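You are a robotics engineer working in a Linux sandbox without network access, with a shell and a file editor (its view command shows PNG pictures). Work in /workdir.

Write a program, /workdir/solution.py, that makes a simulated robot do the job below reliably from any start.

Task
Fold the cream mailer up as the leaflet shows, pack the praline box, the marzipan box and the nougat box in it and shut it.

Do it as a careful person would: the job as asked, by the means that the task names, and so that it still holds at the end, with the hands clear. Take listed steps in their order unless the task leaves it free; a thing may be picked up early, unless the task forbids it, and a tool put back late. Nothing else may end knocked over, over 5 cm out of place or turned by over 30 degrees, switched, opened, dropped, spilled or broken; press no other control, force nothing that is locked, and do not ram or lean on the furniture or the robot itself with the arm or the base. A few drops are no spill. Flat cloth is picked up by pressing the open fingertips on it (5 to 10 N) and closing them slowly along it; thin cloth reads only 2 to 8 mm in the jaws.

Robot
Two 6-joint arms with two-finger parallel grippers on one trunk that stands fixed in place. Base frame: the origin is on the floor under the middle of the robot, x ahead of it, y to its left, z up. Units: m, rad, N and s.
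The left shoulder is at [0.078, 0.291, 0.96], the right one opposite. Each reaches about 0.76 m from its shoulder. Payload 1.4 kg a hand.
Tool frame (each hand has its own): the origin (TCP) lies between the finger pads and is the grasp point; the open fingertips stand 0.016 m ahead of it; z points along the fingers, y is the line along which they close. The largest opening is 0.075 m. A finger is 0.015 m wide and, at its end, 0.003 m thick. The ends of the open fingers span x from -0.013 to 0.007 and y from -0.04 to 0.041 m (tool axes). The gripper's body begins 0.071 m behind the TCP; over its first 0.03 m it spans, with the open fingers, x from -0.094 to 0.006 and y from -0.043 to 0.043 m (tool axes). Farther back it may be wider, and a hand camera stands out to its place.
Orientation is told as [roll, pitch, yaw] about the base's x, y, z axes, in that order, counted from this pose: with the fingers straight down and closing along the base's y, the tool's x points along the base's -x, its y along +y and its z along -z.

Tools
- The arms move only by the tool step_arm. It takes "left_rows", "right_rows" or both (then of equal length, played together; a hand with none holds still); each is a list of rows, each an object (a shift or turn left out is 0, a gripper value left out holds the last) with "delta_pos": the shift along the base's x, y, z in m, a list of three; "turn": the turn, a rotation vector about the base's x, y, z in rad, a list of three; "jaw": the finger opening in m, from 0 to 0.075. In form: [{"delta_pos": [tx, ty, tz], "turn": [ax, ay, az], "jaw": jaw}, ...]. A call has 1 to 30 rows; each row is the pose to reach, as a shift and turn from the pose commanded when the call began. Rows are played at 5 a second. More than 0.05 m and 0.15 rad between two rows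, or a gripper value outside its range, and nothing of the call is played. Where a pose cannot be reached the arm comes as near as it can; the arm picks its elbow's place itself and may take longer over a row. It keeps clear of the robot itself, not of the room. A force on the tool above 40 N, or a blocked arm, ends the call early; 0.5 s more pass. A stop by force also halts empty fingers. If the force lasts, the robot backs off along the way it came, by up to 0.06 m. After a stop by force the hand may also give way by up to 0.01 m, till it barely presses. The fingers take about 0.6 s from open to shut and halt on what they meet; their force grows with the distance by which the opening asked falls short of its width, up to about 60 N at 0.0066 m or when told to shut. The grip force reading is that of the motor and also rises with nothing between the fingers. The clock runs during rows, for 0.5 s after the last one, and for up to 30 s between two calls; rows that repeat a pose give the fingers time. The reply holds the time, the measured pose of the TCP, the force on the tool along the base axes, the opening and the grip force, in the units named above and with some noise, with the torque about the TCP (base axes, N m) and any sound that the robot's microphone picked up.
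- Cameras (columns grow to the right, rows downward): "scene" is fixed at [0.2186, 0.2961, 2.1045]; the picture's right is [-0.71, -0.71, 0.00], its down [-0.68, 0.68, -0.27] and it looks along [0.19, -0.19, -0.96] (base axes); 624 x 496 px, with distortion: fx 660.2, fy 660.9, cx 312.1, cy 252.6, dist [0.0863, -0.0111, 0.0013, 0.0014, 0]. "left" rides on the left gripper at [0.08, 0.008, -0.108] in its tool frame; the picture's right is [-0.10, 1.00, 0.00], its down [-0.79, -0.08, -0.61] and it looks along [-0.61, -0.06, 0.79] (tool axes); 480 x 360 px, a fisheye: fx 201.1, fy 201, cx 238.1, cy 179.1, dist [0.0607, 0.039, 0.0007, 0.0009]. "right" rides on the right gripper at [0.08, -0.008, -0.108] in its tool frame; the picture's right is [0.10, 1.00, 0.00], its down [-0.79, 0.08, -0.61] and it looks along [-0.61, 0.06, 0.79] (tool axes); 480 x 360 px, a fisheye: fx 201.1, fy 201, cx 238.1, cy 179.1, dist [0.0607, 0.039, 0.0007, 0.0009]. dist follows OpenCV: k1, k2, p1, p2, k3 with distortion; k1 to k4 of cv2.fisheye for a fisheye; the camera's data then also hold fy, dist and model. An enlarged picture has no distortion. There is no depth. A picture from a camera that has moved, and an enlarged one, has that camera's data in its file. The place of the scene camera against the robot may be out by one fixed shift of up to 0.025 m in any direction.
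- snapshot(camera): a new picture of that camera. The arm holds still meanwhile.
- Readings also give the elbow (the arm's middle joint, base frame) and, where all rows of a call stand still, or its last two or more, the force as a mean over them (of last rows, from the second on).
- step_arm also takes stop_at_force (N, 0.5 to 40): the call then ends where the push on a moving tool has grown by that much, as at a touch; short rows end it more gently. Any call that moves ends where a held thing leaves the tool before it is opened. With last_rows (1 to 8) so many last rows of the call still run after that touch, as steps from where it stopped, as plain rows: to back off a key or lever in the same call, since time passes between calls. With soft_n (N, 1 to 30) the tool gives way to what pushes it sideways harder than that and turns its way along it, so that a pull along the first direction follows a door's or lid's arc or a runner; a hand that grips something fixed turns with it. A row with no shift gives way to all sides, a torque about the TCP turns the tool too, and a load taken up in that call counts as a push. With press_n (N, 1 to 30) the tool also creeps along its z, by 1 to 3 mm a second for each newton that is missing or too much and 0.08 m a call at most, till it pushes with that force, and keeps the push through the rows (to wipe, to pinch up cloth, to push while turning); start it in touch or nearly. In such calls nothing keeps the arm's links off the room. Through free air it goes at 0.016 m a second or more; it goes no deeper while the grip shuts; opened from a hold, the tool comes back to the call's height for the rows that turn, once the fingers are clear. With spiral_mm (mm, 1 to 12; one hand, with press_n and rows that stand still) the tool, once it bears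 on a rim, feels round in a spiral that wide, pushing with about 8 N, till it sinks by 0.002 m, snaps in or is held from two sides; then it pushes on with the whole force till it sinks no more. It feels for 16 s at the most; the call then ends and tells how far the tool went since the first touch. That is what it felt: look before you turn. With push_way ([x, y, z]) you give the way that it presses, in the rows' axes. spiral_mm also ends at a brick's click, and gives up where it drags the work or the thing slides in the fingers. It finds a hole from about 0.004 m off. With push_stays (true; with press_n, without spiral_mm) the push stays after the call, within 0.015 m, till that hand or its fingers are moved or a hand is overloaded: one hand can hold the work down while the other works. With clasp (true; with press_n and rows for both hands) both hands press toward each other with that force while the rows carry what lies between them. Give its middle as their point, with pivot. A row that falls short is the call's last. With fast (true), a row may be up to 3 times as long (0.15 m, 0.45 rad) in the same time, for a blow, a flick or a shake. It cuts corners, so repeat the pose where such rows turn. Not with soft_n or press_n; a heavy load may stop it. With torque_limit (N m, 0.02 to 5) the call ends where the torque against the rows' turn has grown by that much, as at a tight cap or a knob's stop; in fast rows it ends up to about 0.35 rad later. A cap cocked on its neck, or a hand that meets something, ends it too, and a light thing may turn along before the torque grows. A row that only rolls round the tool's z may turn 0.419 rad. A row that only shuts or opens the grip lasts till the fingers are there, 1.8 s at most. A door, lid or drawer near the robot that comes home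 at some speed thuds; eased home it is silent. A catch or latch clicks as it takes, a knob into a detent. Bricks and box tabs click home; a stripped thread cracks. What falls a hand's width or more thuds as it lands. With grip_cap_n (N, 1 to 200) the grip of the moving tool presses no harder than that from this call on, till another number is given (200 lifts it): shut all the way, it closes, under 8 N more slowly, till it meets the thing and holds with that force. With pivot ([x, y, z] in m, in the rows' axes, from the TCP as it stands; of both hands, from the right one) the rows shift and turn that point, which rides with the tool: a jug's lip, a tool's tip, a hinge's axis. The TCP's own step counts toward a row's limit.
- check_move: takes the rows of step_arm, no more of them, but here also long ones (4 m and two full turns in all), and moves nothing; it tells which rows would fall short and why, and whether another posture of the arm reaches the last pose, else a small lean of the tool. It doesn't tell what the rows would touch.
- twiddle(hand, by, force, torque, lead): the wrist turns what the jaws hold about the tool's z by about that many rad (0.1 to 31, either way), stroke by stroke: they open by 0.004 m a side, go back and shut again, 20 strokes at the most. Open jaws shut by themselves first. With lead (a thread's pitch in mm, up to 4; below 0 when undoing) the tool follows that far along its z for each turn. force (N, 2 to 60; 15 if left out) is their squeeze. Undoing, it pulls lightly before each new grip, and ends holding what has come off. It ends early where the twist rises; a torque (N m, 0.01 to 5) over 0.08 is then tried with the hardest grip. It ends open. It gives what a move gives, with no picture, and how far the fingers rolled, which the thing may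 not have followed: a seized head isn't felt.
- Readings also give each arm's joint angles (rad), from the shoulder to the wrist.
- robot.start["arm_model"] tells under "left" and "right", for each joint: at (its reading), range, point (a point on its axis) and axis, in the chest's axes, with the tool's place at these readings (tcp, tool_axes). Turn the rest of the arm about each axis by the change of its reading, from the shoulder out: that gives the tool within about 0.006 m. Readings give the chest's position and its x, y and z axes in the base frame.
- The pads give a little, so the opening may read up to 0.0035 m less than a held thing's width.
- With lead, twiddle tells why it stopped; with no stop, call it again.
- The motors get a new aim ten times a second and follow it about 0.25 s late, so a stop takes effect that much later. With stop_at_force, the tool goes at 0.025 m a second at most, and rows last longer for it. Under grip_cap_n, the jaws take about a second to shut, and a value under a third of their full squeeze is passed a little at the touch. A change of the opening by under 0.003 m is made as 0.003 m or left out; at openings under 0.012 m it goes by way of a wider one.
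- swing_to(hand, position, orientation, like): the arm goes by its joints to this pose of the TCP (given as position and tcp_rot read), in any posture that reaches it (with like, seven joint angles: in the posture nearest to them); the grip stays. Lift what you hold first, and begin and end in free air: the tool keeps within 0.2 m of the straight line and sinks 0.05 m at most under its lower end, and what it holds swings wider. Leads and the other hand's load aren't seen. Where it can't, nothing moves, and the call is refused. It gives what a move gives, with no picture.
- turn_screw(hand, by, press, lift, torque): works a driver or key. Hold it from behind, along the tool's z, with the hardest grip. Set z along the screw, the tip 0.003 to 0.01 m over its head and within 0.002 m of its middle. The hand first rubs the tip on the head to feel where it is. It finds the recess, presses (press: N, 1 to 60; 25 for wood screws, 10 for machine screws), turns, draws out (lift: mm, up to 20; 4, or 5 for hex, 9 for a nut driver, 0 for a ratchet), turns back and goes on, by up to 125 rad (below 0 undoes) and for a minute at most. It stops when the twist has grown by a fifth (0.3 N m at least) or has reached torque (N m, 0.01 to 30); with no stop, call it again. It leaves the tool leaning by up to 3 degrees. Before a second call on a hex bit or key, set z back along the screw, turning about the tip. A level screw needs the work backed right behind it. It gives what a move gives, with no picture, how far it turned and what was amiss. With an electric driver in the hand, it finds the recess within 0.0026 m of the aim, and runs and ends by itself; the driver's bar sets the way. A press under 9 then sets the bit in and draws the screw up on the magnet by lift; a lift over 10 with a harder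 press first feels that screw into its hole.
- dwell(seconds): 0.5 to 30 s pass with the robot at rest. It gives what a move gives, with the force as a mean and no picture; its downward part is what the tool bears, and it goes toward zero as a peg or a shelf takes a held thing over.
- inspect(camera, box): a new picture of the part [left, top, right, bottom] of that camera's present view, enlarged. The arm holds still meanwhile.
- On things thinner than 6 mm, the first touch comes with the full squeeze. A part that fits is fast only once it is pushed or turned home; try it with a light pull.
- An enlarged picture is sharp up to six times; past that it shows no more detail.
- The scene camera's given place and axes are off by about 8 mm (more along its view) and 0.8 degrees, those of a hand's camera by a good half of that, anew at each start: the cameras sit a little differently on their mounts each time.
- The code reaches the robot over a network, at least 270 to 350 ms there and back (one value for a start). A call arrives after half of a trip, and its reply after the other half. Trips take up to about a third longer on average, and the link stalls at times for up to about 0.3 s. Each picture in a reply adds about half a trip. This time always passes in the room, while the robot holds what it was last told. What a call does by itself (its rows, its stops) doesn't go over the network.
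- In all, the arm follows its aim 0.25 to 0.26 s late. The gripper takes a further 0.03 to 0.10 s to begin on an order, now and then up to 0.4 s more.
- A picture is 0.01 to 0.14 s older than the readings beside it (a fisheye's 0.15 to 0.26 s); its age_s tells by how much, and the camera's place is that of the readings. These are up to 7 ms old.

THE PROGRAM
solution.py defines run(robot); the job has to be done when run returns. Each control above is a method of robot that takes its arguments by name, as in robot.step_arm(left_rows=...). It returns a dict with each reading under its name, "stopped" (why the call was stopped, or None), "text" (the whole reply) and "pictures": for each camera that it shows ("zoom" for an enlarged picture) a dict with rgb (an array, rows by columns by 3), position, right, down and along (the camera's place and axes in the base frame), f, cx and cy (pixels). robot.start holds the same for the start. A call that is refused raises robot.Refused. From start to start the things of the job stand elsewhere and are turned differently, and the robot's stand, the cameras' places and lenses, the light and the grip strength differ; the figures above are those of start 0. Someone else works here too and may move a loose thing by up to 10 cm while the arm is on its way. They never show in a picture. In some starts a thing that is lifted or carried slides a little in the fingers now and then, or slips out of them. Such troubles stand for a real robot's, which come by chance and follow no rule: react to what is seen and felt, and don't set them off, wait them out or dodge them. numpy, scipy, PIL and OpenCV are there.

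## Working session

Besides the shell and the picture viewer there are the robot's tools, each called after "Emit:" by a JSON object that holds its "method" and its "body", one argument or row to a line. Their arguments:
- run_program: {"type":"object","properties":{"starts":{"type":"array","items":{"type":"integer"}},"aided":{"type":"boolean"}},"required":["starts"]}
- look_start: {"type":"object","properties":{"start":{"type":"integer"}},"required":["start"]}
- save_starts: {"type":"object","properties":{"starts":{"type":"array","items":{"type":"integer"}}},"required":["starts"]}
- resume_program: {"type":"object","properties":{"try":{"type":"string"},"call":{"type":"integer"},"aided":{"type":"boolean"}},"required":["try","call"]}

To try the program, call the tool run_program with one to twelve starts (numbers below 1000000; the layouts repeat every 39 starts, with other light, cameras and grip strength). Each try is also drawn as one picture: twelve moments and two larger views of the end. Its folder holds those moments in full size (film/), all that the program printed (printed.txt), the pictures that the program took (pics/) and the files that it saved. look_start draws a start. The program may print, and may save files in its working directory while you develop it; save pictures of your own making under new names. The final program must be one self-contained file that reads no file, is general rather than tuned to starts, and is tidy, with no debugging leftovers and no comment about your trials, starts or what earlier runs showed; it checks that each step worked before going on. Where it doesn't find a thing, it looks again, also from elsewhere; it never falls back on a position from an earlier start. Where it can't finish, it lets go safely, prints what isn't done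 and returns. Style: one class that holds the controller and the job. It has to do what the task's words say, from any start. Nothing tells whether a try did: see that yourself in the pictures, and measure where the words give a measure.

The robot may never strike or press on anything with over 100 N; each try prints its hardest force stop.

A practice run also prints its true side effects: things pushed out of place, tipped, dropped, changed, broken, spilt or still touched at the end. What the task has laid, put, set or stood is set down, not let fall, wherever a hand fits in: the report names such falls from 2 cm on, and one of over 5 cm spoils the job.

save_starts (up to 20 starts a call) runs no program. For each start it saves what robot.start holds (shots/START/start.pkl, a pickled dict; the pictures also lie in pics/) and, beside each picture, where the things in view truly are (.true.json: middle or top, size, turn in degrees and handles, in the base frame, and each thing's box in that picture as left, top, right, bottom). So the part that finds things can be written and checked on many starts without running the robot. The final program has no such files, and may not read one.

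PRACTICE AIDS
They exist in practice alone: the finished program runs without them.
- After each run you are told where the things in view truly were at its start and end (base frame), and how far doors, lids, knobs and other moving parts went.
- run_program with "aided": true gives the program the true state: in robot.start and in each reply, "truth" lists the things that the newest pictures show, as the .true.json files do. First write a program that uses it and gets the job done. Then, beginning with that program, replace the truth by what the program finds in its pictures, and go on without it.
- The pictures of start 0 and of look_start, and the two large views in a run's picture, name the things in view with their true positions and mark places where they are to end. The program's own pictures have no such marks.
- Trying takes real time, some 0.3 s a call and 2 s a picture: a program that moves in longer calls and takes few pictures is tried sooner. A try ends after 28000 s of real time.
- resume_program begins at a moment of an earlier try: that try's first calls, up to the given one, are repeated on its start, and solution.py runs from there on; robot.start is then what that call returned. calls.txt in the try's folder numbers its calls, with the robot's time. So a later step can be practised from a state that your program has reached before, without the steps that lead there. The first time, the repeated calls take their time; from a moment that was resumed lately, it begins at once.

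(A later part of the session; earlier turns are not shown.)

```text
truly, parts that move: cream mailer front wall turns from 90 (shut) to 0 (open) degrees: 0 at the start, 0 to 110.5 on the way, 62.1 at the end; cream mailer right front ear turns from 90 (shut) to 0 (open) degrees: -0 at the start, -0 to 161.8 on the way, 85.4 at the end; cream mailer right outer wall turns from 90 (shut) to 0 (open) degrees: -0 at the start, -2.1 to 90.4 on the way, 51.8 at the end; cream mailer left front ear turns from 90 (shut) to 0 (open) degrees: -0 at the start, -0 to 1.5 on the way, 1.3 at the end; cream mailer right wall top turns from 90 (shut) to 0 (open) degrees: 0 at the start, 0 to 60.4 on the way, 31 at the end; cream mailer right inner wall turns from 90 (shut) to 0 (open) degrees: 0 at the start, 0 to 123.2 on the way, 73.1 at the end; cream mailer left outer wall turns from 90 (shut) to 0 (open) degrees: -0 at the start, -0 to 2.8 on the way, 0.5 at the end; cream mailer back wall turns from 90 (shut) to 0 (open) degrees: -0 at the start, -0 to 147.7 on the way, 76.2 at the end

start 15: the program ran to its end; ended at 1207 s after 369 calls; force stops 0; side effects: none; picture: runs/068_start15/film.png
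truly, at the start (base frame, m): cream mailer middle [0.381, 0.242, 0.721], turned -18.0 degrees; praline box middle [0.534, -0.048, 0.739], turned -138.0 degrees; cream mailer inside top [0.382, 0.246, 0.723], turned -18.0 degrees; marzipan box middle [0.476, -0.1, 0.738], turned -138.0 degrees; nougat box middle [0.418, -0.152, 0.738], turned -138.0 degrees; cream mailer left outer wall middle [0.267, 0.28, 0.721], turned to -0.0 degrees (shut 90.0, open 0.0); cream mailer left front ear middle [0.251, 0.196, 0.721], turned to -0.0 degrees (shut 90.0, open 0.0); cream mailer front wall middle [0.354, 0.161, 0.721], turned to 0.0 degrees (shut 90.0, open 0.0); cream mailer left wall top middle [0.234, 0.29, 0.721], turned to -0.0 degrees (shut 90.0, open 0.0); cream mailer left back ear middle [0.304, 0.356, 0.721], turned to 0.0 degrees (shut 90.0, open 0.0); cream mailer back wall middle [0.407, 0.324, 0.721], turned to -0.0 degrees (shut 90.0, open 0.0); cream mailer left inner wall middle [0.201, 0.301, 0.721], turned to -0.0 degrees (shut 90.0, open 0.0); cream mailer right front ear middle [0.458, 0.129, 0.721], turned to -0.0 degrees (shut 90.0, open 0.0); cream mailer right outer wall middle [0.495, 0.205, 0.721], turned to -0.0 degrees (shut 90.0, open 0.0); cream mailer right back ear middle [0.51, 0.288, 0.721], turned to 0.0 degrees (shut 90.0, open 0.0); cream mailer left lid wing middle [0.338, 0.435, 0.721], turned to 0.0 degrees (shut 90.0, open 0.0)
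truly, at the end (base frame, m): cream mailer middle [0.393, 0.13, 0.721], turned -90.0 degrees; praline box middle [0.534, -0.048, 0.739], turned -138.0 degrees; cream mailer inside top [0.397, 0.13, 0.723], turned -90.0 degrees; marzipan box middle [0.475, -0.1, 0.738], turned -138.0 degrees; nougat box middle [0.417, -0.152, 0.738], turned -138.0 degrees; cream mailer right lid wing middle [0.47, 0.029, 0.832], turned to -0.1 degrees (shut 90.0, open 0.0); cream mailer left lid wing middle [0.471, 0.229, 0.832], turned to 0.1 degrees (shut 90.0, open 0.0); cream mailer right wall top middle [0.393, 0.044, 0.785], turned to 81.6 degrees (shut 90.0, open 0.0); cream mailer left wall top middle [0.394, 0.215, 0.785], turned to 81.5 degrees (shut 90.0, open 0.0); cream mailer tuck flap middle [0.505, 0.129, 0.904], turned to 0.1 degrees (shut 90.0, open 0.0); cream mailer right outer wall middle [0.393, 0.041, 0.753], turned to 89.6 degrees (shut 90.0, open 0.0); cream mailer left outer wall middle [0.394, 0.218, 0.753], turned to 89.6 degrees (shut 90.0, open 0.0); cream mailer right inner wall middle [0.393, 0.048, 0.755], turned to 97.7 degrees (shut 90.0, open 0.0); cream mailer left inner wall middle [0.393, 0.211, 0.755], turned to 97.7 degrees (shut 90.0, open 0.0); cream mailer lid middle [0.471, 0.129, 0.832], turned to -25.0 degrees (shut 90.0, open 0.0); cream mailer front wall middle [0.339, 0.13, 0.753], turned to 89.6 degrees (shut 90.0, open 0.0)
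truly, parts that move: cream mailer left outer wall turns from 90 (shut) to 0 (open) degrees: -0 at the start, -0 to 90.4 on the way, 89.6 at the end; cream mailer left front ear turns from 90 (shut) to 0 (open) degrees: -0 at the start, -0 to 160.2 on the way, 89.5 at the end; cream mailer front wall turns from 90 (shut) to 0 (open) degrees: 0 at the start, 0 to 111.2 on the way, 89.6 at the end; cream mailer left wall top turns from 90 (shut) to 0 (open) degrees: -0 at the start, -0.1 to 98.2 on the way, 81.5 at the end; cream mailer left back ear turns from 90 (shut) to 0 (open) degrees: 0 at the start, -13.9 to 159.8 on the way, 89.5 at the end; cream mailer back wall turns from 90 (shut) to 0 (open) degrees: -0 at the start, -0 to 147.1 on the way, 89.3 at the end; cream mailer left inner wall turns from 90 (shut) to 0 (open) degrees: -0 at the start, -0 to 107.6 on the way, 97.7 at the end; cream mailer right front ear turns from 90 (shut) to 0 (open) degrees: -0 at the start, -0 to 152.3 on the way, 89.5 at the end

start 19: the program ran to its end; ended at 935 s after 299 calls; force stops 0; side effects: none; picture: runs/068_start19/film.png
truly, at the start (base frame, m): cream mailer middle [0.438, 0.0, 0.721], turned -62.0 degrees; praline box middle [0.552, -0.409, 0.739], turned 108.0 degrees; cream mailer inside top [0.442, 0.002, 0.723], turned -62.0 degrees; marzipan box middle [0.528, -0.335, 0.738], turned 108.0 degrees; nougat box middle [0.503, -0.26, 0.738], turned 108.0 degrees; cream mailer left front ear middle [0.312, 0.056, 0.721], turned to -0.0 degrees (shut 90.0, open 0.0); cream mailer left outer wall middle [0.381, 0.106, 0.721], turned to -0.0 degrees (shut 90.0, open 0.0); cream mailer left wall top middle [0.365, 0.137,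 0.721], turned to 0.0 degrees (shut 90.0, open 0.0); cream mailer front wall middle [0.363, -0.04, 0.721], turned to 0.0 degrees (shut 90.0, open 0.0); cream mailer left inner wall middle [0.348, 0.167, 0.721], turned to 0.0 degrees (shut 90.0, open 0.0); cream mailer left back ear middle [0.461, 0.136, 0.721], turned to 0.0 degrees (shut 90.0, open 0.0); cream mailer right front ear middle [0.416, -0.135, 0.721], turned to -0.0 degrees (shut 90.0, open 0.0); cream mailer back wall middle [0.514, 0.041, 0.721], turned to -0.0 degrees (shut 90.0, open 0.0); cream mailer right outer wall middle [0.495, -0.105, 0.721], turned to -0.0 degrees (shut 90.0, open 0.0); cream mailer left lid wing middle [0.54, 0.169, 0.721], turned to 0.0 degrees (shut 90.0, open 0.0); cream mailer right wall top middle [0.512, -0.136, 0.721], turned to 0.0 degrees (shut 90.0, open 0.0)
truly, at the end (base frame, m): cream mailer middle [0.402, 0.105, 0.721], turned -90.0 degrees; praline box middle [0.562, -0.387, 0.739], turned 107.0 degrees; cream mailer inside top [0.406, 0.105, 0.723], turned -90.0 degrees; marzipan box middle [0.528, -0.334, 0.738], turned 108.0 degrees; nougat box middle [0.503, -0.26, 0.738], turned 108.0 degrees; cream mailer right lid wing middle [0.482, 0.005, 0.831], turned to 5.3 degrees (shut 90.0, open 0.0); cream mailer left lid wing middle [0.484, 0.205, 0.83], turned to 0.0 degrees (shut 90.0, open 0.0); cream mailer right wall top middle [0.402, 0.02, 0.785], turned to 81.8 degrees (shut 90.0, open 0.0); cream mailer left wall top middle [0.402, 0.19, 0.785], turned to 82.4 degrees (shut 90.0, open 0.0); cream mailer tuck flap middle [0.524, 0.105, 0.899], turned to 0.2 degrees (shut 90.0, open 0.0); cream mailer right outer wall middle [0.402, 0.017, 0.753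], turned to 89.6 degrees (shut 90.0, open 0.0); cream mailer right inner wall middle [0.402, 0.024, 0.755], turned to 97.5 degrees (shut 90.0, open 0.0); cream mailer left outer wall middle [0.402, 0.194, 0.753], turned to 89.6 degrees (shut 90.0, open 0.0); cream mailer left inner wall middle [0.402, 0.187, 0.754], turned to 96.9 degrees (shut 90.0, open 0.0); cream mailer lid middle [0.484, 0.105, 0.83], turned to -29.6 degrees (shut 90.0, open 0.0); cream mailer front wall middle [0.348, 0.105, 0.753], turned to 89.0 degrees (shut 90.0, open 0.0)
truly, parts that move: cream mailer left front ear turns from 90 (shut) to 0 (open) degrees: -0 at the start, -0 to 156.8 on the way, 89.5 at the end; cream mailer left outer wall turns from 90 (shut) to 0 (open) degrees: -0 at the start, -0 to 90.4 on the way, 89.6 at the end; cream mailer left wall top turns from 90 (shut) to 0 (open) degrees: 0 at the start, -0.2 to 98.1 on the way, 82.4 at the end; cream mailer front wall turns from 90 (shut) to 0 (open) degrees: 0 at the start, 0 to 117.3 on the way, 89 at the end; cream mailer left inner wall turns from 90 (shut) to 0 (open) degrees: 0 at the start, 0 to 105.5 on the way, 96.9 at the end; cream mailer left back ear turns from 90 (shut) to 0 (open) degrees: 0 at the start, -37.9 to 158.9 on the way, 89.5 at the end; cream mailer right front ear turns from 90 (shut) to 0 (open) degrees: -0 at the start, -0 to 159.8 on the way, 89.5 at the end; cream mailer back wall turns from 90 (shut) to 0 (open) degrees: -0 at the start, -0 to 157.4 on the way, 89.3 at the end

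start 24: the program ran to its end; ended at 1791 s after 584 calls; force stops 0; side effects: none; picture: runs/068_start24/film.png
truly, at the start (base frame, m): cream mailer middle [0.495, 0.314, 0.721], turned 42.0 degrees; praline box middle [0.555, -0.127, 0.739], turned -143.0 degrees; cream mailer inside top [0.492, 0.316, 0.723], turned 42.0 degrees; marzipan box middle [0.492, -0.174, 0.738], turned -143.0 degrees; nougat box middle [0.43, -0.22, 0.738], turned -143.0 degrees; cream mailer left inner wall middle [0.355, 0.186, 0.721], turned to 0.0 degrees (shut 90.0, open 0.0); cream mailer left wall top middle [0.38, 0.209, 0.721], turned to 0.0 degrees (shut 90.0, open 0.0); cream mailer left outer wall middle [0.406, 0.233, 0.721], turned to -0.0 degrees (shut 90.0, open 0.0); cream mailer left back ear middle [0.357, 0.302, 0.721], turned to 0.0 degrees (shut 90.0, open 0.0); cream mailer left front ear middle [0.471, 0.178, 0.721], turned to -0.0 degrees (shut 90.0, open 0.0); cream mailer left lid wing middle [0.306, 0.371, 0.721], turned to 0.0 degrees (shut 90.0, open 0.0); cream mailer back wall middle [0.437, 0.377, 0.721], turned to -0.0 degrees (shut 90.0, open 0.0); cream mailer front wall middle [0.552, 0.251, 0.721], turned to 0.0 degrees (shut 90.0, open 0.0); cream mailer lid middle [0.38, 0.439, 0.721], turned to -0.0 degrees (shut 90.0, open 0.0); cream mailer tuck flap middle [0.326, 0.498, 0.721], turned to -0.0 degrees (shut 90.0, open 0.0); cream mailer right back ear middle [0.518, 0.449, 0.721], turned to 0.0 degrees (shut 90.0, open 0.0)
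truly, at the end (base frame, m): cream mailer middle [0.378, 0.124, 0.721], turned -82.0 degrees; praline box middle [0.378, 0.168, 0.732], turned -80.0 degrees; cream mailer inside top [0.382, 0.125, 0.723], turned -82.0 degrees; marzipan box middle [0.39, 0.082, 0.731], turned -84.0 degrees; nougat box middle [0.379, 0.127, 0.731], turned -81.0 degrees; cream mailer left lid wing middle [0.418, 0.208, 0.842], turned to 90.2 degrees (shut 90.0, open 0.0); cream mailer right lid wing middle [0.44, 0.057, 0.842], turned to 93.8 degrees (shut 90.0, open 0.0); cream mailer tuck flap middle [0.448, 0.135, 0.901], turned to 69.2 degrees (shut 90.0, open 0.0); cream mailer left wall top middle [0.366, 0.209, 0.785], turned to 82.2 degrees (shut 90.0, open 0.0); cream mailer right wall top middle [0.39, 0.04, 0.785], turned to 81.0 degrees (shut 90.0, open 0.0); cream mailer lid middle [0.45, 0.135, 0.833], turned to -21.9 degrees (shut 90.0, open 0.0); cream mailer left outer wall middle [0.365, 0.212, 0.753], turned to 89.6 degrees (shut 90.0, open 0.0); cream mailer left inner wall middle [0.366, 0.205, 0.754], turned to 97.1 degrees (shut 90.0, open 0.0); cream mailer right outer wall middle [0.391, 0.037, 0.753], turned to 89.6 degrees (shut 90.0, open 0.0); cream mailer right inner wall middle [0.39, 0.044, 0.755], turned to 98.2 degrees (shut 90.0, open 0.0); cream mailer front wall middle [0.325, 0.117, 0.753], turned to 89.8 degrees (shut 90.0, open 0.0)
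truly, parts that move: cream mailer left inner wall turns from 90 (shut) to 0 (open) degrees: 0 at the start, 0 to 105.2 on the way, 97.1 at the end; cream mailer left wall top turns from 90 (shut) to 0 (open) degrees: 0 at the start, -0.1 to 98.4 on the way, 82.2 at the end; cream mailer left outer wall turns from 90 (shut) to 0 (open) degrees: -0 at the start, -0 to 90.4 on the way, 89.6 at the end; cream mailer left back ear turns from 90 (shut) to 0 (open) degrees: 0 at the start, -14.6 to 159.7 on the way, 89.5 at the end; cream mailer left front ear turns from 90 (shut) to 0 (open) degrees: -0 at the start, -0 to 158.2 on the way, 89.5 at the end; cream mailer left lid wing turns from 90 (shut) to 0 (open) degrees: 0 at the start, 0 to 170.1 on the way, 90.2 at the end; cream mailer back wall turns from 90 (shut) to 0 (open) degrees: -0 at the start, -0 to 147.3 on the way, 90.5 at the end; cream mailer front wall turns from 90 (shut) to 0 (open) degrees: 0 at the start, 0 to 117.5 on the way, 89.8 at the end

start 28: the program ran to its end; ended at 1301 s after 425 calls; force stops 1, the hardest at 116 N; side effects: none; picture: runs/068_start28/film.png
truly, at the start (base frame, m): cream mailer middle [0.397, 0.241, 0.721], turned -155.0 degrees; praline box middle [0.45, -0.134, 0.739], turned -177.0 degrees; cream mailer inside top [0.399, 0.237, 0.723], turned -155.0 degrees; marzipan box middle [0.372, -0.138, 0.738], turned -177.0 degrees; nougat box middle [0.294, -0.142, 0.738], turned -177.0 degrees; cream mailer right back ear middle [0.334, 0.119, 0.721], turned to 0.0 degrees (shut 90.0, open 0.0); cream mailer right outer wall middle [0.288, 0.19, 0.721], turned to -0.0 degrees (shut 90.0, open 0.0); cream mailer back wall middle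 [0.433, 0.163, 0.721], turned to -0.0 degrees (shut 90.0, open 0.0); cream mailer right wall top middle [0.257, 0.175, 0.721], turned to 0.0 degrees (shut 90.0, open 0.0); treats board middle [0.372, -0.138, 0.725], turned -177.0 degrees; cream mailer right inner wall middle [0.226, 0.161, 0.721], turned to 0.0 degrees (shut 90.0, open 0.0); cream mailer right front ear middle [0.263, 0.271, 0.721], turned to -0.0 degrees (shut 90.0, open 0.0); cream mailer right lid wing middle [0.378, 0.045, 0.721], turned to 0.0 degrees (shut 90.0, open 0.0); cream mailer front wall middle [0.361, 0.318, 0.721], turned to 0.0 degrees (shut 90.0, open 0.0); cream mailer lid middle [0.469, 0.087, 0.721], turned to -0.0 degrees (shut 90.0, open 0.0); cream mailer left back ear middle [0.531, 0.21, 0.721], turned to 0.0 degrees (shut 90.0, open 0.0)
truly, at the end (base frame, m): cream mailer middle [0.403, 0.115, 0.721], turned -84.0 degrees; praline box middle [0.407, 0.165, 0.732], turned 97.0 degrees; cream mailer inside top [0.407, 0.115, 0.723], turned -84.0 degrees; marzipan box middle [0.413, 0.068, 0.731], turned 96.0 degrees; nougat box middle [0.407, 0.115, 0.731], turned 97.0 degrees; cream mailer left lid wing middle [0.451, 0.198, 0.842], turned to 89.3 degrees (shut 90.0, open 0.0); cream mailer right lid wing middle [0.491, 0.024, 0.831], turned to 0.9 degrees (shut 90.0, open 0.0); cream mailer tuck flap middle [0.483, 0.124, 0.895], turned to 77.1 degrees (shut 90.0, open 0.0); cream mailer left wall top middle [0.394, 0.2, 0.785], turned to 81.2 degrees (shut 90.0, open 0.0); cream mailer right wall top middle [0.412, 0.03, 0.785], turned to 80.8 degrees (shut 90.0, open 0.0); cream mailer lid middle [0.48, 0.123, 0.831], turned to -28.5 degrees (shut 90.0, open 0.0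); cream mailer left outer wall middle [0.393, 0.203, 0.753], turned to 89.6 degrees (shut 90.0, open 0.0); cream mailer left inner wall middle [0.394, 0.196, 0.755], turned to 98.1 degrees (shut 90.0, open 0.0); cream mailer right outer wall middle [0.413, 0.027, 0.753], turned to 89.6 degrees (shut 90.0, open 0.0); cream mailer right inner wall middle [0.412, 0.034, 0.755], turned to 98.4 degrees (shut 90.0, open 0.0); treats board middle [0.372, -0.138, 0.725], turned -177.0 degrees
truly, parts that move: cream mailer right back ear turns from 90 (shut) to 0 (open) degrees: 0 at the start, -64.3 to 159.4 on the way, 89.5 at the end; cream mailer right outer wall turns from 90 (shut) to 0 (open) degrees: -0 at the start, -0 to 90.4 on the way, 89.6 at the end; cream mailer back wall turns from 90 (shut) to 0 (open) degrees: -0 at the start, -0 to 156.7 on the way, 90.8 at the end; cream mailer right wall top turns from 90 (shut) to 0 (open) degrees: 0 at the start, 0 to 98.4 on the way, 80.8 at the end; cream mailer right inner wall turns from 90 (shut) to 0 (open) degrees: 0 at the start, 0 to 110.5 on the way, 98.4 at the end; cream mailer right front ear turns from 90 (shut) to 0 (open) degrees: -0 at the start, -0 to 154 on the way, 89.5 at the end; cream mailer right lid wing turns from 90 (shut) to 0 (open) degrees: 0 at the start, -18.4 to 94 on the way, 0.9 at the end; cream mailer front wall turns from 90 (shut) to 0 (open) degrees: 0 at the start, 0 to 110.5 on the way, 89.5 at the end

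start 33: the program ran to its end; ended at 1607 s after 530 calls; force stops 0; side effects: none; picture: runs/068_start33/film.png
truly, at the start (base frame, m): cream mailer middle [0.393, 0.125, 0.721], turned 39.0 degrees; praline box middle [0.46, -0.234, 0.739], turned -61.0 degrees; cream mailer inside top [0.391, 0.128, 0.723], turned 39.0 degrees; marzipan box middle [0.498, -0.302, 0.738], turned -61.0 degrees; nougat box middle [0.536, -0.37, 0.738], turned -61.0 degrees; cream mailer left outer wall middle [0.3, 0.049, 0.721], turned to -0.0 degrees (shut 90.0, open 0.0); cream mailer left wall top middle [0.273, 0.027, 0.721], turned to 0.0 degrees (shut 90.0, open 0.0); cream mailer left back ear middle [0.256, 0.122, 0.721], turned to 0.0 degrees (shut 90.0, open 0.0); cream mailer left front ear middle [0.362, -0.009, 0.721], turned to -0.0 degrees (shut 90.0, open 0.0); cream mailer left inner wall middle [0.247, 0.006, 0.721], turned to 0.0 degrees (shut 90.0, open 0.0); cream mailer back wall middle [0.339, 0.191, 0.721], turned to -0.0 degrees (shut 90.0, open 0.0); treats board middle [0.498, -0.302, 0.725], turned -61.0 degrees; cream mailer front wall middle [0.447, 0.059, 0.721], turned to 0.0 degrees (shut 90.0, open 0.0); cream mailer left lid wing middle [0.208, 0.193, 0.721], turned to 0.0 degrees (shut 90.0, open 0.0); cream mailer lid middle [0.286, 0.256, 0.721], turned to -0.0 degrees (shut 90.0, open 0.0); cream mailer right outer wall middle [0.486, 0.201, 0.721], turned to -0.0 degrees (shut 90.0, open 0.0)
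truly, at the end (base frame, m): cream mailer middle [0.386, 0.099, 0.721], turned -81.0 degrees; praline box middle [0.382, 0.148, 0.732], turned -77.0 degrees; cream mailer inside top [0.39, 0.099, 0.723], turned -81.0 degrees; marzipan box middle [0.381, 0.046, 0.731], turned -87.0 degrees; nougat box middle [0.397, 0.098, 0.731], turned -81.0 degrees; cream mailer left lid wing middle [0.449, 0.21, 0.831], turned to -1.0 degrees (shut 90.0, open 0.0); cream mailer left wall top middle [0.374, 0.183, 0.785], turned to 81.4 degrees (shut 90.0, open 0.0); cream mailer tuck flap middle [0.499, 0.116, 0.903], turned to -1.1 degrees (shut 90.0, open 0.0); cream mailer right wall top middle [0.399, 0.015, 0.785], turned to 80.6 degrees (shut 90.0, open 0.0); cream mailer right lid wing middle [0.486, 0.015, 0.828], turned to -23.2 degrees (shut 90.0, open 0.0); cream mailer lid middle [0.463, 0.11, 0.831], turned to -26.3 degrees (shut 90.0, open 0.0); cream mailer left outer wall middle [0.373, 0.186, 0.753], turned to 89.6 degrees (shut 90.0, open 0.0); cream mailer left inner wall middle [0.374, 0.179, 0.755], turned to 97.9 degrees (shut 90.0, open 0.0); cream mailer right outer wall middle [0.4, 0.011, 0.753], turned to 89.6 degrees (shut 90.0, open 0.0); cream mailer right inner wall middle [0.398, 0.018, 0.755], turned to 98.7 degrees (shut 90.0, open 0.0); cream mailer front wall middle [0.333, 0.091, 0.753], turned to 89.9 degrees (shut 90.0, open 0.0)
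truly, parts that move: cream mailer left outer wall turns from 90 (shut) to 0 (open) degrees: -0 at the start, -0 to 90.4 on the way, 89.6 at the end; cream mailer left wall top turns from 90 (shut) to 0 (open) degrees: 0 at the start, 0 to 98.2 on the way, 81.4 at the end; cream mailer left back ear turns from 90 (shut) to 0 (open) degrees: 0 at the start, -15.1 to 155.7 on the way, 89.5 at the end; cream mailer left front ear turns from 90 (shut) to 0 (open) degrees: -0 at the start, -0 to 158.5 on the way, 89.5 at the end; cream mailer left inner wall turns from 90 (shut) to 0 (open) degrees: 0 at the start, 0 to 107.2 on the way, 97.9 at the end; cream mailer back wall turns from 90 (shut) to 0 (open) degrees: -0 at the start, -0 to 147.4 on the way, 89.7 at the end; cream mailer front wall turns from 90 (shut) to 0 (open) degrees: 0 at the start, 0 to 117.9 on the way, 89.9 at the end; cream mailer left lid wing turns from 90 (shut) to 0 (open) degrees: 0 at the start, -1.1 to 0.1 on the way, -1 at the end

start 37: the program ran to its end; ended at 2466 s after 395 calls; force stops 1, the hardest at 58 N; side effects: none; picture: runs/068_start37/film.png
truly, at the start (base frame, m): cream mailer middle [0.431, 0.091, 0.721], turned -72.0 degrees; praline box middle [0.344, -0.233, 0.739], turned -21.0 degrees; cream mailer inside top [0.435, 0.092, 0.723], turned -72.0 degrees; marzipan box middle [0.417, -0.261, 0.738], turned -21.0 degrees; nougat box middle [0.49, -0.289, 0.738], turned -21.0 degrees; treats board middle [0.417, -0.261, 0.725], turned -21.0 degrees; cream mailer front wall middle [0.35, 0.064, 0.721], turned to 0.0 degrees (shut 90.0, open 0.0); cream mailer right front ear middle [0.385, -0.039, 0.721], turned to -0.0 degrees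 (shut 90.0, open 0.0); cream mailer left front ear middle [0.318, 0.168, 0.721], turned to -0.0 degrees (shut 90.0, open 0.0); cream mailer right inner wall middle [0.49, -0.089, 0.721], turned to 0.0 degrees (shut 90.0, open 0.0); cream mailer right outer wall middle [0.468, -0.024, 0.721], turned to -0.0 degrees (shut 90.0, open 0.0); cream mailer right wall top middle [0.479, -0.057, 0.721], turned to 0.0 degrees (shut 90.0, open 0.0); cream mailer left outer wall middle [0.394, 0.205, 0.721], turned to -0.0 degrees (shut 90.0, open 0.0); cream mailer left wall top middle [0.383, 0.238, 0.721], turned to 0.0 degrees (shut 90.0, open 0.0); cream mailer back wall middle [0.513, 0.117, 0.721], turned to -0.0 degrees (shut 90.0, open 0.0); cream mailer left inner wall middle [0.373, 0.27, 0.721], turned to 0.0 degrees (shut 90.0, open 0.0)
truly, at the end (base frame, m): cream mailer middle [0.347, 0.08, 0.781], turned -112.0 degrees; praline box middle [0.344, -0.233, 0.739], turned -21.0 degrees; cream mailer inside top [0.35, 0.079, 0.777], turned -112.0 degrees; marzipan box middle [0.417, -0.261, 0.738], turned -21.0 degrees; nougat box middle [0.49, -0.289, 0.738], turned -21.0 degrees; cream mailer right front ear middle [0.329, -0.014, 0.833], turned to 83.9 degrees (shut 90.0, open 0.0); cream mailer front wall middle [0.344, 0.073, 0.857], turned to 54.9 degrees (shut 90.0, open 0.0); cream mailer right wall top middle [0.345, -0.058, 0.785], turned to 33.8 degrees (shut 90.0, open 0.0); cream mailer right inner wall middle [0.369, -0.038, 0.793], turned to 70.6 degrees (shut 90.0, open 0.0); cream mailer right outer wall middle [0.328, -0.029, 0.778], turned to 52.0 degrees (shut 90.0, open 0.0); cream mailer left front ear middle [0.385, 0.173, 0.866], turned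 to 1.3 degrees (shut 90.0, open 0.0); cream mailer left inner wall middle [0.419, 0.253, 0.8], turned to 1.1 degrees (shut 90.0, open 0.0); cream mailer right back ear middle [0.359, -0.014, 0.747], turned to 89.5 degrees (shut 90.0, open 0.0); cream mailer left wall top middle [0.405, 0.222, 0.796], turned to 1.0 degrees (shut 90.0, open 0.0); cream mailer left outer wall middle [0.392, 0.19, 0.793], turned to 0.3 degrees (shut 90.0, open 0.0); cream mailer right lid wing middle [0.44, -0.047, 0.746], turned to 67.5 degrees (shut 90.0, open 0.0)
truly, parts that move: cream mailer front wall turns from 90 (shut) to 0 (open) degrees: 0 at the start, 0 to 105.1 on the way, 54.9 at the end; cream mailer right front ear turns from 90 (shut) to 0 (open) degrees: -0 at the start, -0 to 158.2 on the way, 83.9 at the end; cream mailer left front ear turns from 90 (shut) to 0 (open) degrees: -0 at the start, -0 to 2.3 on the way, 1.3 at the end; cream mailer right inner wall turns from 90 (shut) to 0 (open) degrees: 0 at the start, 0 to 119.6 on the way, 70.6 at the end; cream mailer right outer wall turns from 90 (shut) to 0 (open) degrees: -0 at the start, -0 to 90.4 on the way, 52 at the end; cream mailer right wall top turns from 90 (shut) to 0 (open) degrees: 0 at the start, 0 to 61.4 on the way, 33.8 at the end; cream mailer left outer wall turns from 90 (shut) to 0 (open) degrees: -0 at the start, -0 to 3.8 on the way, 0.3 at the end; cream mailer left wall top turns from 90 (shut) to 0 (open) degrees: 0 at the start, -0.1 to 6.5 on the way, 1 at the end
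```

```bash
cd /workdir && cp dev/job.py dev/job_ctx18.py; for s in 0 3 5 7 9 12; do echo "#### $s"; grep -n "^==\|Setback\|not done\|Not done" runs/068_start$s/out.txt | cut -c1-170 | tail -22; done
```

```text
#### 0
44:== #175 610s rolling the right side up
55:== #198 685s pressing the right side home
57:== #203 698s holding the front wall for the left side
61:== #215 729s turning the left front ear in
66:== #226 763s turning the left back ear in
71:== #240 805s rolling the left side up
78:== #253 852s pressing the left side home
80:== #258 866s packing the praline box
83:Setback in packing the praline box: stopped in row 9 (right hand): the held thing left the tool; the commanded pose is now the measured one.
85:== #277 906s packing the praline box
92:Setback in packing the praline box: stopped in row 7 (right hand): the held thing left the tool; the commanded pose is now the measured one.
94:== #303 961s packing the praline box
106:== #332 1030s packing the marzipan box
114:== #354 1084s packing the nougat box
122:== #379 1140s folding the tuck
135:== #427 1289s folding the tuck
136:Setback in folding the tuck: the hands find no place where they can work on the mailer.
138:== #431 1309s folding the tuck
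139:Setback in folding the tuck: the hands find no place where they can work on the mailer.
141:== #435 1328s folding the tuck
142:Setback in folding the tuck: the hands find no place where they can work on the mailer.
144:Not done: folding the tuck, and all that follows it.
#### 3
3:0.39/0.83 nou 0.08/0.00 mar 0.27/0.83 pra 0.76/0.56 nou 0.06/0.00 mar 0.27/0.82 pra 0.77/0.55 nou 0.29/0.18 mar 0.99/0.73 pra 0.83/0.58 nou 0.06/0.00 mar 0.32/0.81 pra 
6:0.36/0.83 nou 0.06/0.00 mar 0.29/0.82 pra 0.79/0.56 nou 0.29/0.18 mar 0.99/0.73 pra 0.89/0.58 nou 0.06/0.00 mar 0.06/0.02 pra 0.13/0.38 nou 0.07/0.13 mar 0.42/0.82 pra 
9:0.39/0.83 nou 0.06/0.00 mar 0.33/0.80 pra 0.81/0.56 nou 0.35/0.32 mar 0.99/0.74 pra 0.89/0.59 nou 0.06/0.00 mar 0.06/0.01 pra 0.12/0.22 nou 0.08/0.25 mar 0.42/0.80 pra 
10:Not done: finding the mailer and the treats, and all that follows it.
#### 5
23:== #129 428s raising the front wall
29:== #147 489s holding the front wall for the right side
35:== #169 583s turning the right front ear in
40:== #182 620s turning the right front ear in
45:== #191 647s turning the right back ear in
50:== #205 689s rolling the right side up
61:== #230 765s pressing the right side home
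63:== #235 778s holding the front wall for the left side
67:== #244 805s turning the left front ear in
72:== #255 838s turning the left back ear in
77:== #267 876s rolling the left side up
84:== #280 923s pressing the left side home
86:== #285 936s packing the praline box
90:Setback in packing the praline box: the mailer is not where it was.
92:== #311 1004s packing the praline box
100:Setback in packing the praline box: the mailer is not where it was.
102:== #340 1084s packing the praline box
114:== #370 1155s packing the marzipan box
124:== #405 1238s packing the nougat box
132:== #428 1291s folding the tuck
142:== #466 1404s folding the right wing
149:== #490 1474s shutting the lid
#### 7
41:== #173 626s turning the right back ear in
46:== #188 668s turning the right back ear in
51:== #202 704s rolling the right side up
62:== #228 781s pressing the right side home
64:== #233 794s holding the front wall for the left side
68:== #240 815s turning the left front ear in
73:== #251 849s turning the left back ear in
78:== #263 888s rolling the left side up
85:== #275 934s pressing the left side home
87:== #280 946s packing the praline box
95:== #308 1007s packing the marzipan box
103:== #333 1063s packing the nougat box
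111:== #361 1122s folding the tuck
123:== #409 1269s folding the right wing
126:Setback in folding the right wing: the left hand does not have the tuck.
129:== #423 1310s folding the tuck
130:Setback in folding the tuck: the hands find no place where they can work on the mailer.
132:== #427 1331s folding the tuck
133:Setback in folding the tuck: the hands find no place where they can work on the mailer.
135:== #431 1351s folding the tuck
136:Setback in folding the tuck: the hands find no place where they can work on the mailer.
138:Not done: folding the tuck, and all that follows it.
#### 9
4:== #59 118s raising the wing
15:== #99 264s raising the back wall
24:== #127 403s raising the front wall
33:== #154 495s holding the front wall for the right side
37:== #163 530s turning the right front ear in
42:== #175 568s turning the right back ear in
47:== #189 606s turning the right back ear in
52:== #199 638s rolling the right side up
63:== #222 719s rolling the right side up
74:== #242 792s rolling the right side up
85:== #263 865s rolling the right side up
96:Not done: rolling the right side up, and all that follows it.
#### 12
54:== #208 695s rolling the right side up
65:== #231 772s rolling the right side up
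76:== #254 851s rolling the right side up
87:== #277 928s rolling the right side up
97:Setback in rolling the right side up: stopped in row 4 (right hand): the force on the tool passed its limit at 53 N (the readings are from after the stop); the command
101:Setback in looking at the mailer: the mailer cannot be made out.
105:Setback in looking at the mailer: the mailer cannot be made out.
109:Setback in looking at the mailer: the mailer cannot be made out.
113:Setback in looking at the mailer: the mailer cannot be made out.
117:Setback in looking at the mailer: the mailer cannot be made out.
121:Setback in looking at the mailer: the mailer cannot be made out.
125:Setback in looking at the mailer: the mailer cannot be made out.
129:Setback in looking at the mailer: the mailer cannot be made out.
133:Setback in looking at the mailer: the mailer cannot be made out.
137:Setback in looking at the mailer: the mailer cannot be made out.
141:Setback in looking at the mailer: the mailer cannot be made out.
145:Setback in looking at the mailer: the mailer cannot be made out.
149:Setback in looking at the mailer: the mailer cannot be made out.
153:Setback in looking at the mailer: the mailer cannot be made out.
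157:Setback in looking at the mailer: the mailer cannot be made out.
161:Setback in looking at the mailer: the mailer cannot be made out.
162:Not done: looking at the mailer, and all that follows it.
```

```bash
cd /workdir && ls -l --time-style=full-iso solution.py runs/068_start*/out.txt | awk '{print $6,$7,$9}' | cut -c1-80; for s in 15 19 24 28 33 37; do echo "#### $s"; grep -n "^==\|Setback\|Not done" runs/068_start$s/out.txt | cut -c1-150 | grep -v "looking at the mailer" | tail -14; done
```

```text
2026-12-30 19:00:40.070953922 runs/068_start0/out.txt
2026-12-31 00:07:02.187807371 runs/068_start12/out.txt
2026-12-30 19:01:39.838956443 runs/068_start15/out.txt
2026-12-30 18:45:27.202915419 runs/068_start19/out.txt
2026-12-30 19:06:32.522968788 runs/068_start24/out.txt
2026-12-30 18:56:55.950944469 runs/068_start28/out.txt
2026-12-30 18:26:09.102866572 runs/068_start3/out.txt
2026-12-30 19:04:06.362962623 runs/068_start33/out.txt
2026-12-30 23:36:40.739730545 runs/068_start37/out.txt
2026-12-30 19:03:17.802960575 runs/068_start5/out.txt
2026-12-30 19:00:59.954954761 runs/068_start7/out.txt
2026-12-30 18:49:18.998925196 runs/068_start9/out.txt
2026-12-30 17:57:48.853858905 solution.py
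#### 15
71:== #253 895s holding the front wall for the left side
75:== #263 924s turning the left front ear in
80:== #275 959s turning the left back ear in
85:== #290 1000s rolling the left side up
92:== #302 1045s pressing the left side home
94:== #307 1058s packing the praline box
98:pra 0.28/0.31 Setback in packing the praline box: the praline box is not where it was.
100:== #327 1107s packing the praline box
106:pra 0.25/0.29 Setback in packing the praline box: the praline box is not where it was.
108:== #341 1140s packing the praline box
114:pra 0.28/0.30 Setback in packing the praline box: the praline box is not where it was.
116:== #355 1173s packing the praline box
122:pra 0.28/0.30 Setback in packing the praline box: the praline box is not where it was.
124:Not done: packing the praline box, and all that follows it.
#### 19
61:== #207 686s holding the front wall for the left side
65:== #216 712s turning the left front ear in
70:== #227 746s turning the left back ear in
75:== #242 790s rolling the left side up
82:== #255 838s pressing the left side home
84:== #260 850s packing the praline box
87:Setback in packing the praline box: the praline box is not in the hand.
89:== #280 896s packing the praline box
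94:nou 0.76/0.74 mar 0.99/0.77 pra 0.84/0.51 Setback in packing the praline box: the hand cannot set the praline box down in the mailer.
96:== #291 923s packing the praline box
97:Setback in packing the praline box: the hands find no place where they can work on the mailer.
99:== #295 928s packing the praline box
100:Setback in packing the praline box: the hands find no place where they can work on the mailer.
102:Not done: packing the praline box, and all that follows it.
#### 24
102:== #359 1203s packing the praline box
105:nou 0.58/0.73 mar 0.99/0.81 pra 0.84/0.47 Setback in packing the praline box: the hand cannot set the praline box down in the mailer.
107:== #376 1240s packing the praline box
121:== #418 1330s packing the marzipan box
129:== #443 1384s packing the nougat box
137:== #471 1443s folding the tuck
149:== #515 1580s folding the right wing
158:== #538 1648s folding the tuck
163:Setback in folding the tuck: the right hand does not have the right wing.
166:== #560 1730s folding the tuck
169:Setback in folding the tuck: the right hand does not have the right wing.
171:== #572 1760s folding the tuck
174:Setback in folding the tuck: the right hand does not have the right wing.
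176:Not done: folding the tuck, and all that follows it.
#### 28
83:== #272 887s pressing the left side home
85:== #277 899s packing the praline box
87:pra 0.44/0.28 Setback in packing the praline box: the praline box is not where it was.
89:== #290 928s packing the praline box
101:== #319 995s packing the marzipan box
109:== #348 1057s packing the nougat box
117:== #372 1114s folding the tuck
128:== #413 1231s folding the tuck
129:Setback in folding the tuck: the hands find no place where they can work on the mailer.
131:== #417 1255s folding the tuck
132:Setback in folding the tuck: the hands find no place where they can work on the mailer.
134:== #421 1277s folding the tuck
135:Setback in folding the tuck: the hands find no place where they can work on the mailer.
137:Not done: folding the tuck, and all that follows it.
#### 33
102:== #345 1127s packing the praline box
114:== #375 1197s packing the marzipan box
117:Setback in packing the marzipan box: stopped in row 6 (right hand): the held thing left the tool; the commanded pose is now the measured one.
119:== #395 1237s packing the marzipan box
131:== #425 1307s packing the nougat box
139:== #451 1366s folding the tuck
142:Setback in folding the tuck: the right hand does not have the lid.
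144:== #463 1404s folding the tuck
149:Setback in folding the tuck: the right hand does not have the lid.
151:== #485 1473s folding the tuck
156:Setback in folding the tuck: the right hand does not have the lid.
158:== #508 1540s folding the tuck
163:Setback in folding the tuck: the right hand does not have the lid.
165:Not done: folding the tuck, and all that follows it.
#### 37
4:== #43 87s raising the wing
13:== #79 221s raising the back wall
22:== #108 362s raising the front wall
28:== #126 424s holding the front wall for the right side
34:== #148 520s turning the right front ear in
39:== #158 554s turning the right back ear in
44:== #172 594s rolling the right side up
54:Setback in rolling the right side up: stopped in row 4 (right hand): the force on the tool passed its limit at 58 N (the readings are from after th
```

```bash
cd /workdir && grep -n "def \|^class " dev/job.py | awk -F'def ' '{printf "%s%s; ", $1, $2}' | sed 's/(self[^;]*;/;/g; s/ \+/ /g' | cut -c1-6000
```

```text
76:turn(vector):; 80:linked(axes, points, angles, parents):; 92:turn_of(matrix):; 96:unit(vector):; 100:wrapped(angle):; 104:sind(angle):; 108:cosd(angle):; 112:make_panels():; 114: whole(half):; 141:outer_edge(name):; 149:raster(outlines, holes=()):; 157:look_up(table, uv, *index):; 163:covered(mask, uv, *index):; 167:make_hand():; 183:make_edges():; 229:project(view, points):; 248:sample(image, pixels):; 254:class Setback(Exception):; 258:class MailerJob:; 259: __init__; 281: learn_arm; 295: read_pose; 299: read_joints; 303: forward; 309: inverse; 321: sag; 326: true_pose; 334: joints_for; 344: pose; 347: resync; 352: anchor; 360: plan; 390: reach; 400: leverage; 405: give; 410: command; 416: force; 423: move; 435: travel; 446: correct; 456: steer; 469: cut_up; 480: play; 512: harmless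; 521: fold; 524: set_folds; 528: basis; 531: world; 534: local; 538: attitude(heading=0.0, lean_u=0.0, lean_v=0.0):; 543: aim; 557: frames; 564: make_view; 576: unhidden; 592: snap; 595: camera_pose; 601: seat_camera; 614: seated(change):; 617: pixels(change, points):; 638: edge_points; 650: crossings(rots, shifts, eye, points):; 658: edges_in_sight; 675: pixel_values(image, pixels, *index):; 679: match_edges; 702: edge_maps(view, spread):; 713: support; 723: search; 727: around(k, step):; 750: sweep; 765: edge_system; 781: camera_twists; 786: loosen; 790: track; 816: top_view; 826: tints; 828: split(colour):; 839: off_blank; 843: find_table_edge; 855: find_leaflet; 873: treat_evidence; 875: above(value, limit, width):; 889: search_treat; 911: fit_treat; 934: search_blank; 963: scene; 973: body; 981: sent_body; 986: obstacle; 989: room; 1009: slack; 1015: own_room; 1023: rehearse; 1045: insist; 1056: go_to; 1058: detours(axes):; 1089: get_to; 1098: vantage; 1109: park; 1120: survey; 1146: lookout(x, y, lean):; 1149: overview; 1162: calibrate; 1182: take_bearings; 1195: apart(first, second):; 1199: locate; 1233: led; 1237: free; 1240: glance; 1246: look; 1257: spot_treat; 1270: find_treat; 1283: course; 1293: at_rest; 1303: effort; 1317: grasp(spot, into, side):; 1322: pinches; 1341: on_panel(name, grasp, scene, jaw=0.0, back=0.0, **more):; 1347: find_hold; 1369: press; 1374: landing(aim):; 1379: let_go; 1384: plan_grip; 1397: clear_of(name):; 1401: pinch; 1410: gripping; 1413: check_pinch; 1417: holding; 1420: lead; 1433: sprung; 1437: relax; 1440: tow; 1448: release; 1454: leeway; 1465: suppose; 1478: places_near; 1485: flat_places; 1492: arrange; 1509: bring; 1523: route; 1540: plan_slide; 1572: slide; 1588: leant; 1596: by_flap; 1603: lift_by_edge; 1605: at(angle, force=(0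, 0), gap=0.0, rows=1):; 1620: push_over; 1625: at(angle, gap, pushing):; 1639: bodies; 1644: wing_axes; 1658: plan_wing; 1667: raise_wing; 1687: plan_back; 1704: raise_back; 1724: plan_crease; 1735: crease_front; 1737: plan(start):; 1746: plan_from_here():; 1767: plan_push; 1783: push_aims; 1787: farthest; 1791: push_front; 1816: thread; 1830: blocked(i, first, second):; 1851: touching; 1860: swayed; 1867: plan_swing; 1874: station(angle, axes):; 1882: push_spot; 1888: swing_aims; 1894: at(angle, gap=0.0, share=0.0, back=0.0, sway=last):; 1904: swing_flap; 1916: roll_aims; 1924: axes(lean):; 1956: plan_roll; 1969: roll_side; 1994: find_top; 2008: press_top; 2015: plan_side; 2030: loose_ears; 2033: joints_at; 2036: take_front; 2038: plan():; 2050: rolled; 2053: press_side; 2064: latch; 2075: loose_flaps; 2079: plan_flaps; 2084: plan(held, lid):; 2102: fold_flaps; 2113: box_places; 2116: corner_aims; 2122: at(lid, tuck, gap=0.0, back=0.0, share=0.0, **more):; 2140: lid_aims; 2142: at(lid, gap=0.0, force=0.0, **more):; 2149: plan_shut; 2168: shut; 2196: pick_aims; 2206: place_aims; 2213: plan_pick; 2223: plan_place; 2230: pack; 2246: look_inside; 2265: tints_at; 2272: carry; 2301: check_grip; 2307: height_of; 2312: next_step; 2340: let_go_of_all; 2354: work; 2375: do; 
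```

```bash
cd /workdir && for s in 12 37; do echo "### $s"; ls -l --time-style=full-iso runs/068_start$s/pics/*.png | awk '{print substr($7,1,8),$9}' | sed 's#runs/.*/pics/##' | awk 'NR%12==0' | tr '\n' ';'; echo; tail -3 runs/068_start$s/calls.txt | cut -c1-200; done; cat dev/build.py; sed -n 54,64p runs/068_start37/out.txt | cut -c1-400
```

```text
### 12
00:00:00 022_scene.png;00:00:00 052_right.png;00:00:00 110_right.png;00:00:00 193_right.png;00:00:00 278_right.png;00:00:00 370_right.png;00:00:00 397_left.png;00:00:00 424_left.png;00:00:00 450_right.png;00:00:00 476_left.png;00:00:00 502_right.png;00:00:00 528_right.png;00:00:00 553_left.png;
499 2807.8 s step_arm
500 2808.2 s snapshot
501 2808.8 s snapshot
### 37
00:00:00 022_scene.png;00:00:00 053_left.png;00:00:00 137_left.png;00:00:00 198_right.png;00:00:00 266_left.png;00:00:00 293_left.png;00:00:00 320_right.png;00:00:00 347_right.png;00:00:00 373_right.png;00:00:00 399_left.png;00:00:00 425_left.png;00:00:00 451_right.png;
393 2464.8 s step_arm
394 2465.1 s snapshot
395 2465.6 s snapshot
"""self-contained dev solution: job.py + logging subclass"""
job=open('/workdir/dev/job.py').read(); exp=open('/workdir/dev/exp.py').read()
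exp=exp.replace("sys.path.insert(0,'/workdir/dev')\n",'').replace('from job import *\n','').replace('import job\n','')
tail='''
def run(robot):
    global MOST_TRIES
    cv2.setNumThreads(1); out=sys.stdout; sys.stdout=open('out.txt','w',buffering=1); MOST_TRIES=4; X.limit=%d
    try:
        if 'arm_model' not in robot.start or robot.start.get('clock',1)>0.5:
            spec=open('/workdir/dev/resume.txt').read().split('\\n')
            name,call=spec[0].split(); J=X(robot,(name,int(call))); J.tries=Counter(); X.limit=1e9; exec('\\n'.join(spec[1:]))
            print('LEFT',J.work())
        else:
            J=X(robot); J.do()
        print('END',J.reading['clock'])
    except SystemExit: print('CUT')
    except Exception:
        import traceback; traceback.print_exc(file=sys.stdout)
    sys.stdout=out
'''
import sys
open('/workdir/solution.py','w').write('import os\nos.environ["OMP_NUM_THREADS"]="1"\n'+job+'\n\n'+exp+tail%(int(sys.argv[1]) if len(sys.argv)>1 else 1900))
Setback in rolling the right side up: stopped in row 4 (right hand): the force on the tool passed its limit at 58 N (the readings are from after the stop); the commanded pose is now the measured one.
#207 rl fit24 347,80,-112 e54,32,22 tilt71 FW55+3 RFE84-3 RIW71+38 ROW52+38 RWT34+37 BW81+11? LBE-27-7? L-8+5? RBE90-2 RLW68-57
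#211 rl fit25 347,80,-112 e54,32,22 tilt71 FW55+3 RFE84-3 RIW71+38 ROW52+38 RWT34+37 BW81+11? LBE-27-7? L-8+5? RBE90-2 RLW68-57
#215 rl fit25 347,80,-112 e54,32,22 tilt71 FW55+3 RFE84-3 RIW71+38 ROW52+38 RWT34+37 BW81+11? LBE-27-7? L-8+5? RBE90-2 RLW68-57
Setback in looking at the mailer: the mailer cannot be made out.
#219 lr fit25 347,80,-112 e54,32,22 tilt71 FW55+3 RFE84-3 RIW71+38 ROW52+38 RWT34+37 BW81+11? LBE-27-7? L-8+5? RBE90-2 RLW68-57
#223 lr fit29 347,80,-112 e54,32,22 tilt71 FW55+3 RFE84-3 RIW71+38 ROW52+38 RWT34+37 BW81+11? LBE-27-7? L-8+5? RBE90-2 RLW68-57
#227 lr fit22 347,80,-112 e54,32,22 tilt71 FW55+3 RFE84-3 RIW71+38 ROW52+38 RWT34+37 BW81+11? LBE-27-7? L-8+5? RBE90-2 RLW68-57
Setback in looking at the mailer: the mailer cannot be made out.
#231 rl fit25 347,80,-112 e54,32,22 tilt71 FW55+3 RFE84-3 RIW71+38 ROW52+38 RWT34+37 BW81+11? LBE-27-7? L-8+5? RBE90-2 RLW68-57
#235 rl fit30 347,80,-112 e54,32,22 tilt71 FW55+3 RFE84-3 RIW71+38 ROW52+38 RWT34+37 BW81+11? LBE-27-7? L-8+5? RBE90-2 RLW68-57
```

```bash
cd /workdir && sed -n 1,75p dev/job.py
```

```text
"""Fold the mailer as its leaflet shows, pack the three treat boxes and shut it."""
import re
from collections import Counter
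from contextlib import suppress
from functools import cache
from itertools import product, takewhile

import cv2
import numpy as np
from scipy.spatial import cKDTree
from scipy.spatial.transform import Rotation, Slerp

HANDS = ("left", "right")
TABLE = 0.72
UP = np.array([0.0, 0.0, 1.0])
TIP = np.array([0.0, 0.0, 0.016])
DOWNWARD = np.diag([-1.0, 1.0, -1.0])
JOINTS = [0, 1, 3, 4, 5, 6]
STIFFNESS = np.array([80.0, 80.0, 80.0, 12.0, 10.0, 10.0])
FRICTION_LAG = np.array([4.0, 13.0, 8.0, 10.0, 9.0, 7.0]) * 1e-3
UNSEEN_GIVE = np.array([0.0, 0.0, 0.0, 0.01, 0.01, 0.01])
STRAIGHT_ELBOW = 0.25
HALF_CARD = 0.0015
OTHER = {"left": "right", "right": "left"}
SIGN = {"left": -1, "right": 1}
SIDE = (" outer", " top", " inner")
EARS = (" front ear", " back ear")
OPEN = 0.03
FLOOR_SPOTS = sorted(product((0, -30, 30, -60, 60), (0, -22, 22, -34, -42)), key=lambda spot: np.hypot(*spot))
HOLD_WAYS = sorted(product((0, -30, 30, -60, 60, -90, 90, -120, 120), (0, 12, -12, 23, -23, 33, -33), (0, -10, -20, -30, 10)),
                   key=lambda way: np.hypot(*way[1:]))
# Rolling a side up: its three creases' angles, the finger's distance down the inner wall, the hand's lean.
SIDE_ROLL = ((14, 3, 3, 47, 55), (40, 8, 8, 46, 50), (65, 8, 8, 44, 44), (90, 12, 8, 42, 35), (90, 44, 13, 42, 24),
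             (90, 74, 14, 42, 12), (90, 86, 30, 42, 6), (90, 90, 50, 43, 2), (90, 88, 72, 45, 0))
RESTING = (-1.25, 1.8)
ELASTIC = 11.0
KEPT = 0.6
SLIP = 0.45
YIELD = 18.0
TUCK_YIELD = 30.0
EAR_PEAK = 156.0
WING_UP = 92.0
TIPPED = 12.0
PAST_UPRIGHT = 98.0
LIFTED = 56.0
TOP_SPOTS = [(81, -8), (78, 16), (83, -22), (80, 24), (77, -14)]
DRAG_GRIP = 10.0
SWAY = 99.0
# Leading the back wall over: its angle, and those of the lid, the wing and the ears that the table bends.
BACK_COURSE = ((35, 0, 25, 0), (70, 0, 5, 0), (100, 0, 0, 0), (134, -34, -8, 0), (162, -62, -15, -75))
# The lid's flaps: the least angle at which each goes into the box, and how far it is swung over.
FLAPS = {"tuck": (52, 124), "left wing": (83, 165), "right wing": (83, 165)}
PUSH_SPOTS = {"front ear": (126, -87), "back ear": (126, 87), "back": (75, 90), "wing": (123, 170), "tuck": (-25, 266)}
MOST_TRIES = 6
ROOMY = 12.0
HOOK = 32.0
TUCKED = 115.0
SETTLE = 28
CAUGHT = 66.0
TREATS = {"praline box": (0.020, 0.037, 0.0095), "marzipan box": (0.020, 0.038, 0.0085), "nougat box": (0.019, 0.036, 0.0085)}
SLOT = {"praline box": -46, "marzipan box": 46, "nougat box": 0}
# The least by which each treat's box is greener or redder than the card.
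TINTS = {"praline box": -0.24, "marzipan box": -0.24, "nougat box": 0.05}
GENTLE = 10.0
BOARD = 0.01
# Ways to look at something: distance, lean back, lean outward, turn about the fingers.
PARKS = [(0.26, 12, 38), (0.28, 0, 32), (0.28, 26, 44)]
SURVEY_WAYS = [(0.24, 0, 10, 0), (0.17, 8, 8, 0), (0.13, 15, 20, 70), (0.13, 25, -10, -35), (0.14, 15, 45, 0)]
LOOKOUTS = [(0.25, 0.52, 0), (0.32, 0.2, 0), (0.4, 0.1, 14)]
VIAS = [(0, 0.1, 0.24), (-0.06, 0.2, 0.2), (-0.08, 0.1, 0.3)]
SEARCH_SPOTS = [(0.47, -0.22), (0.36, -0.24), (0.58, -0.2), (0.45, -0.05), (0.47, -0.36), (0.42, 0.12)]

g=lambda v:','.join(f'{x:.0f}' for x in v)
```

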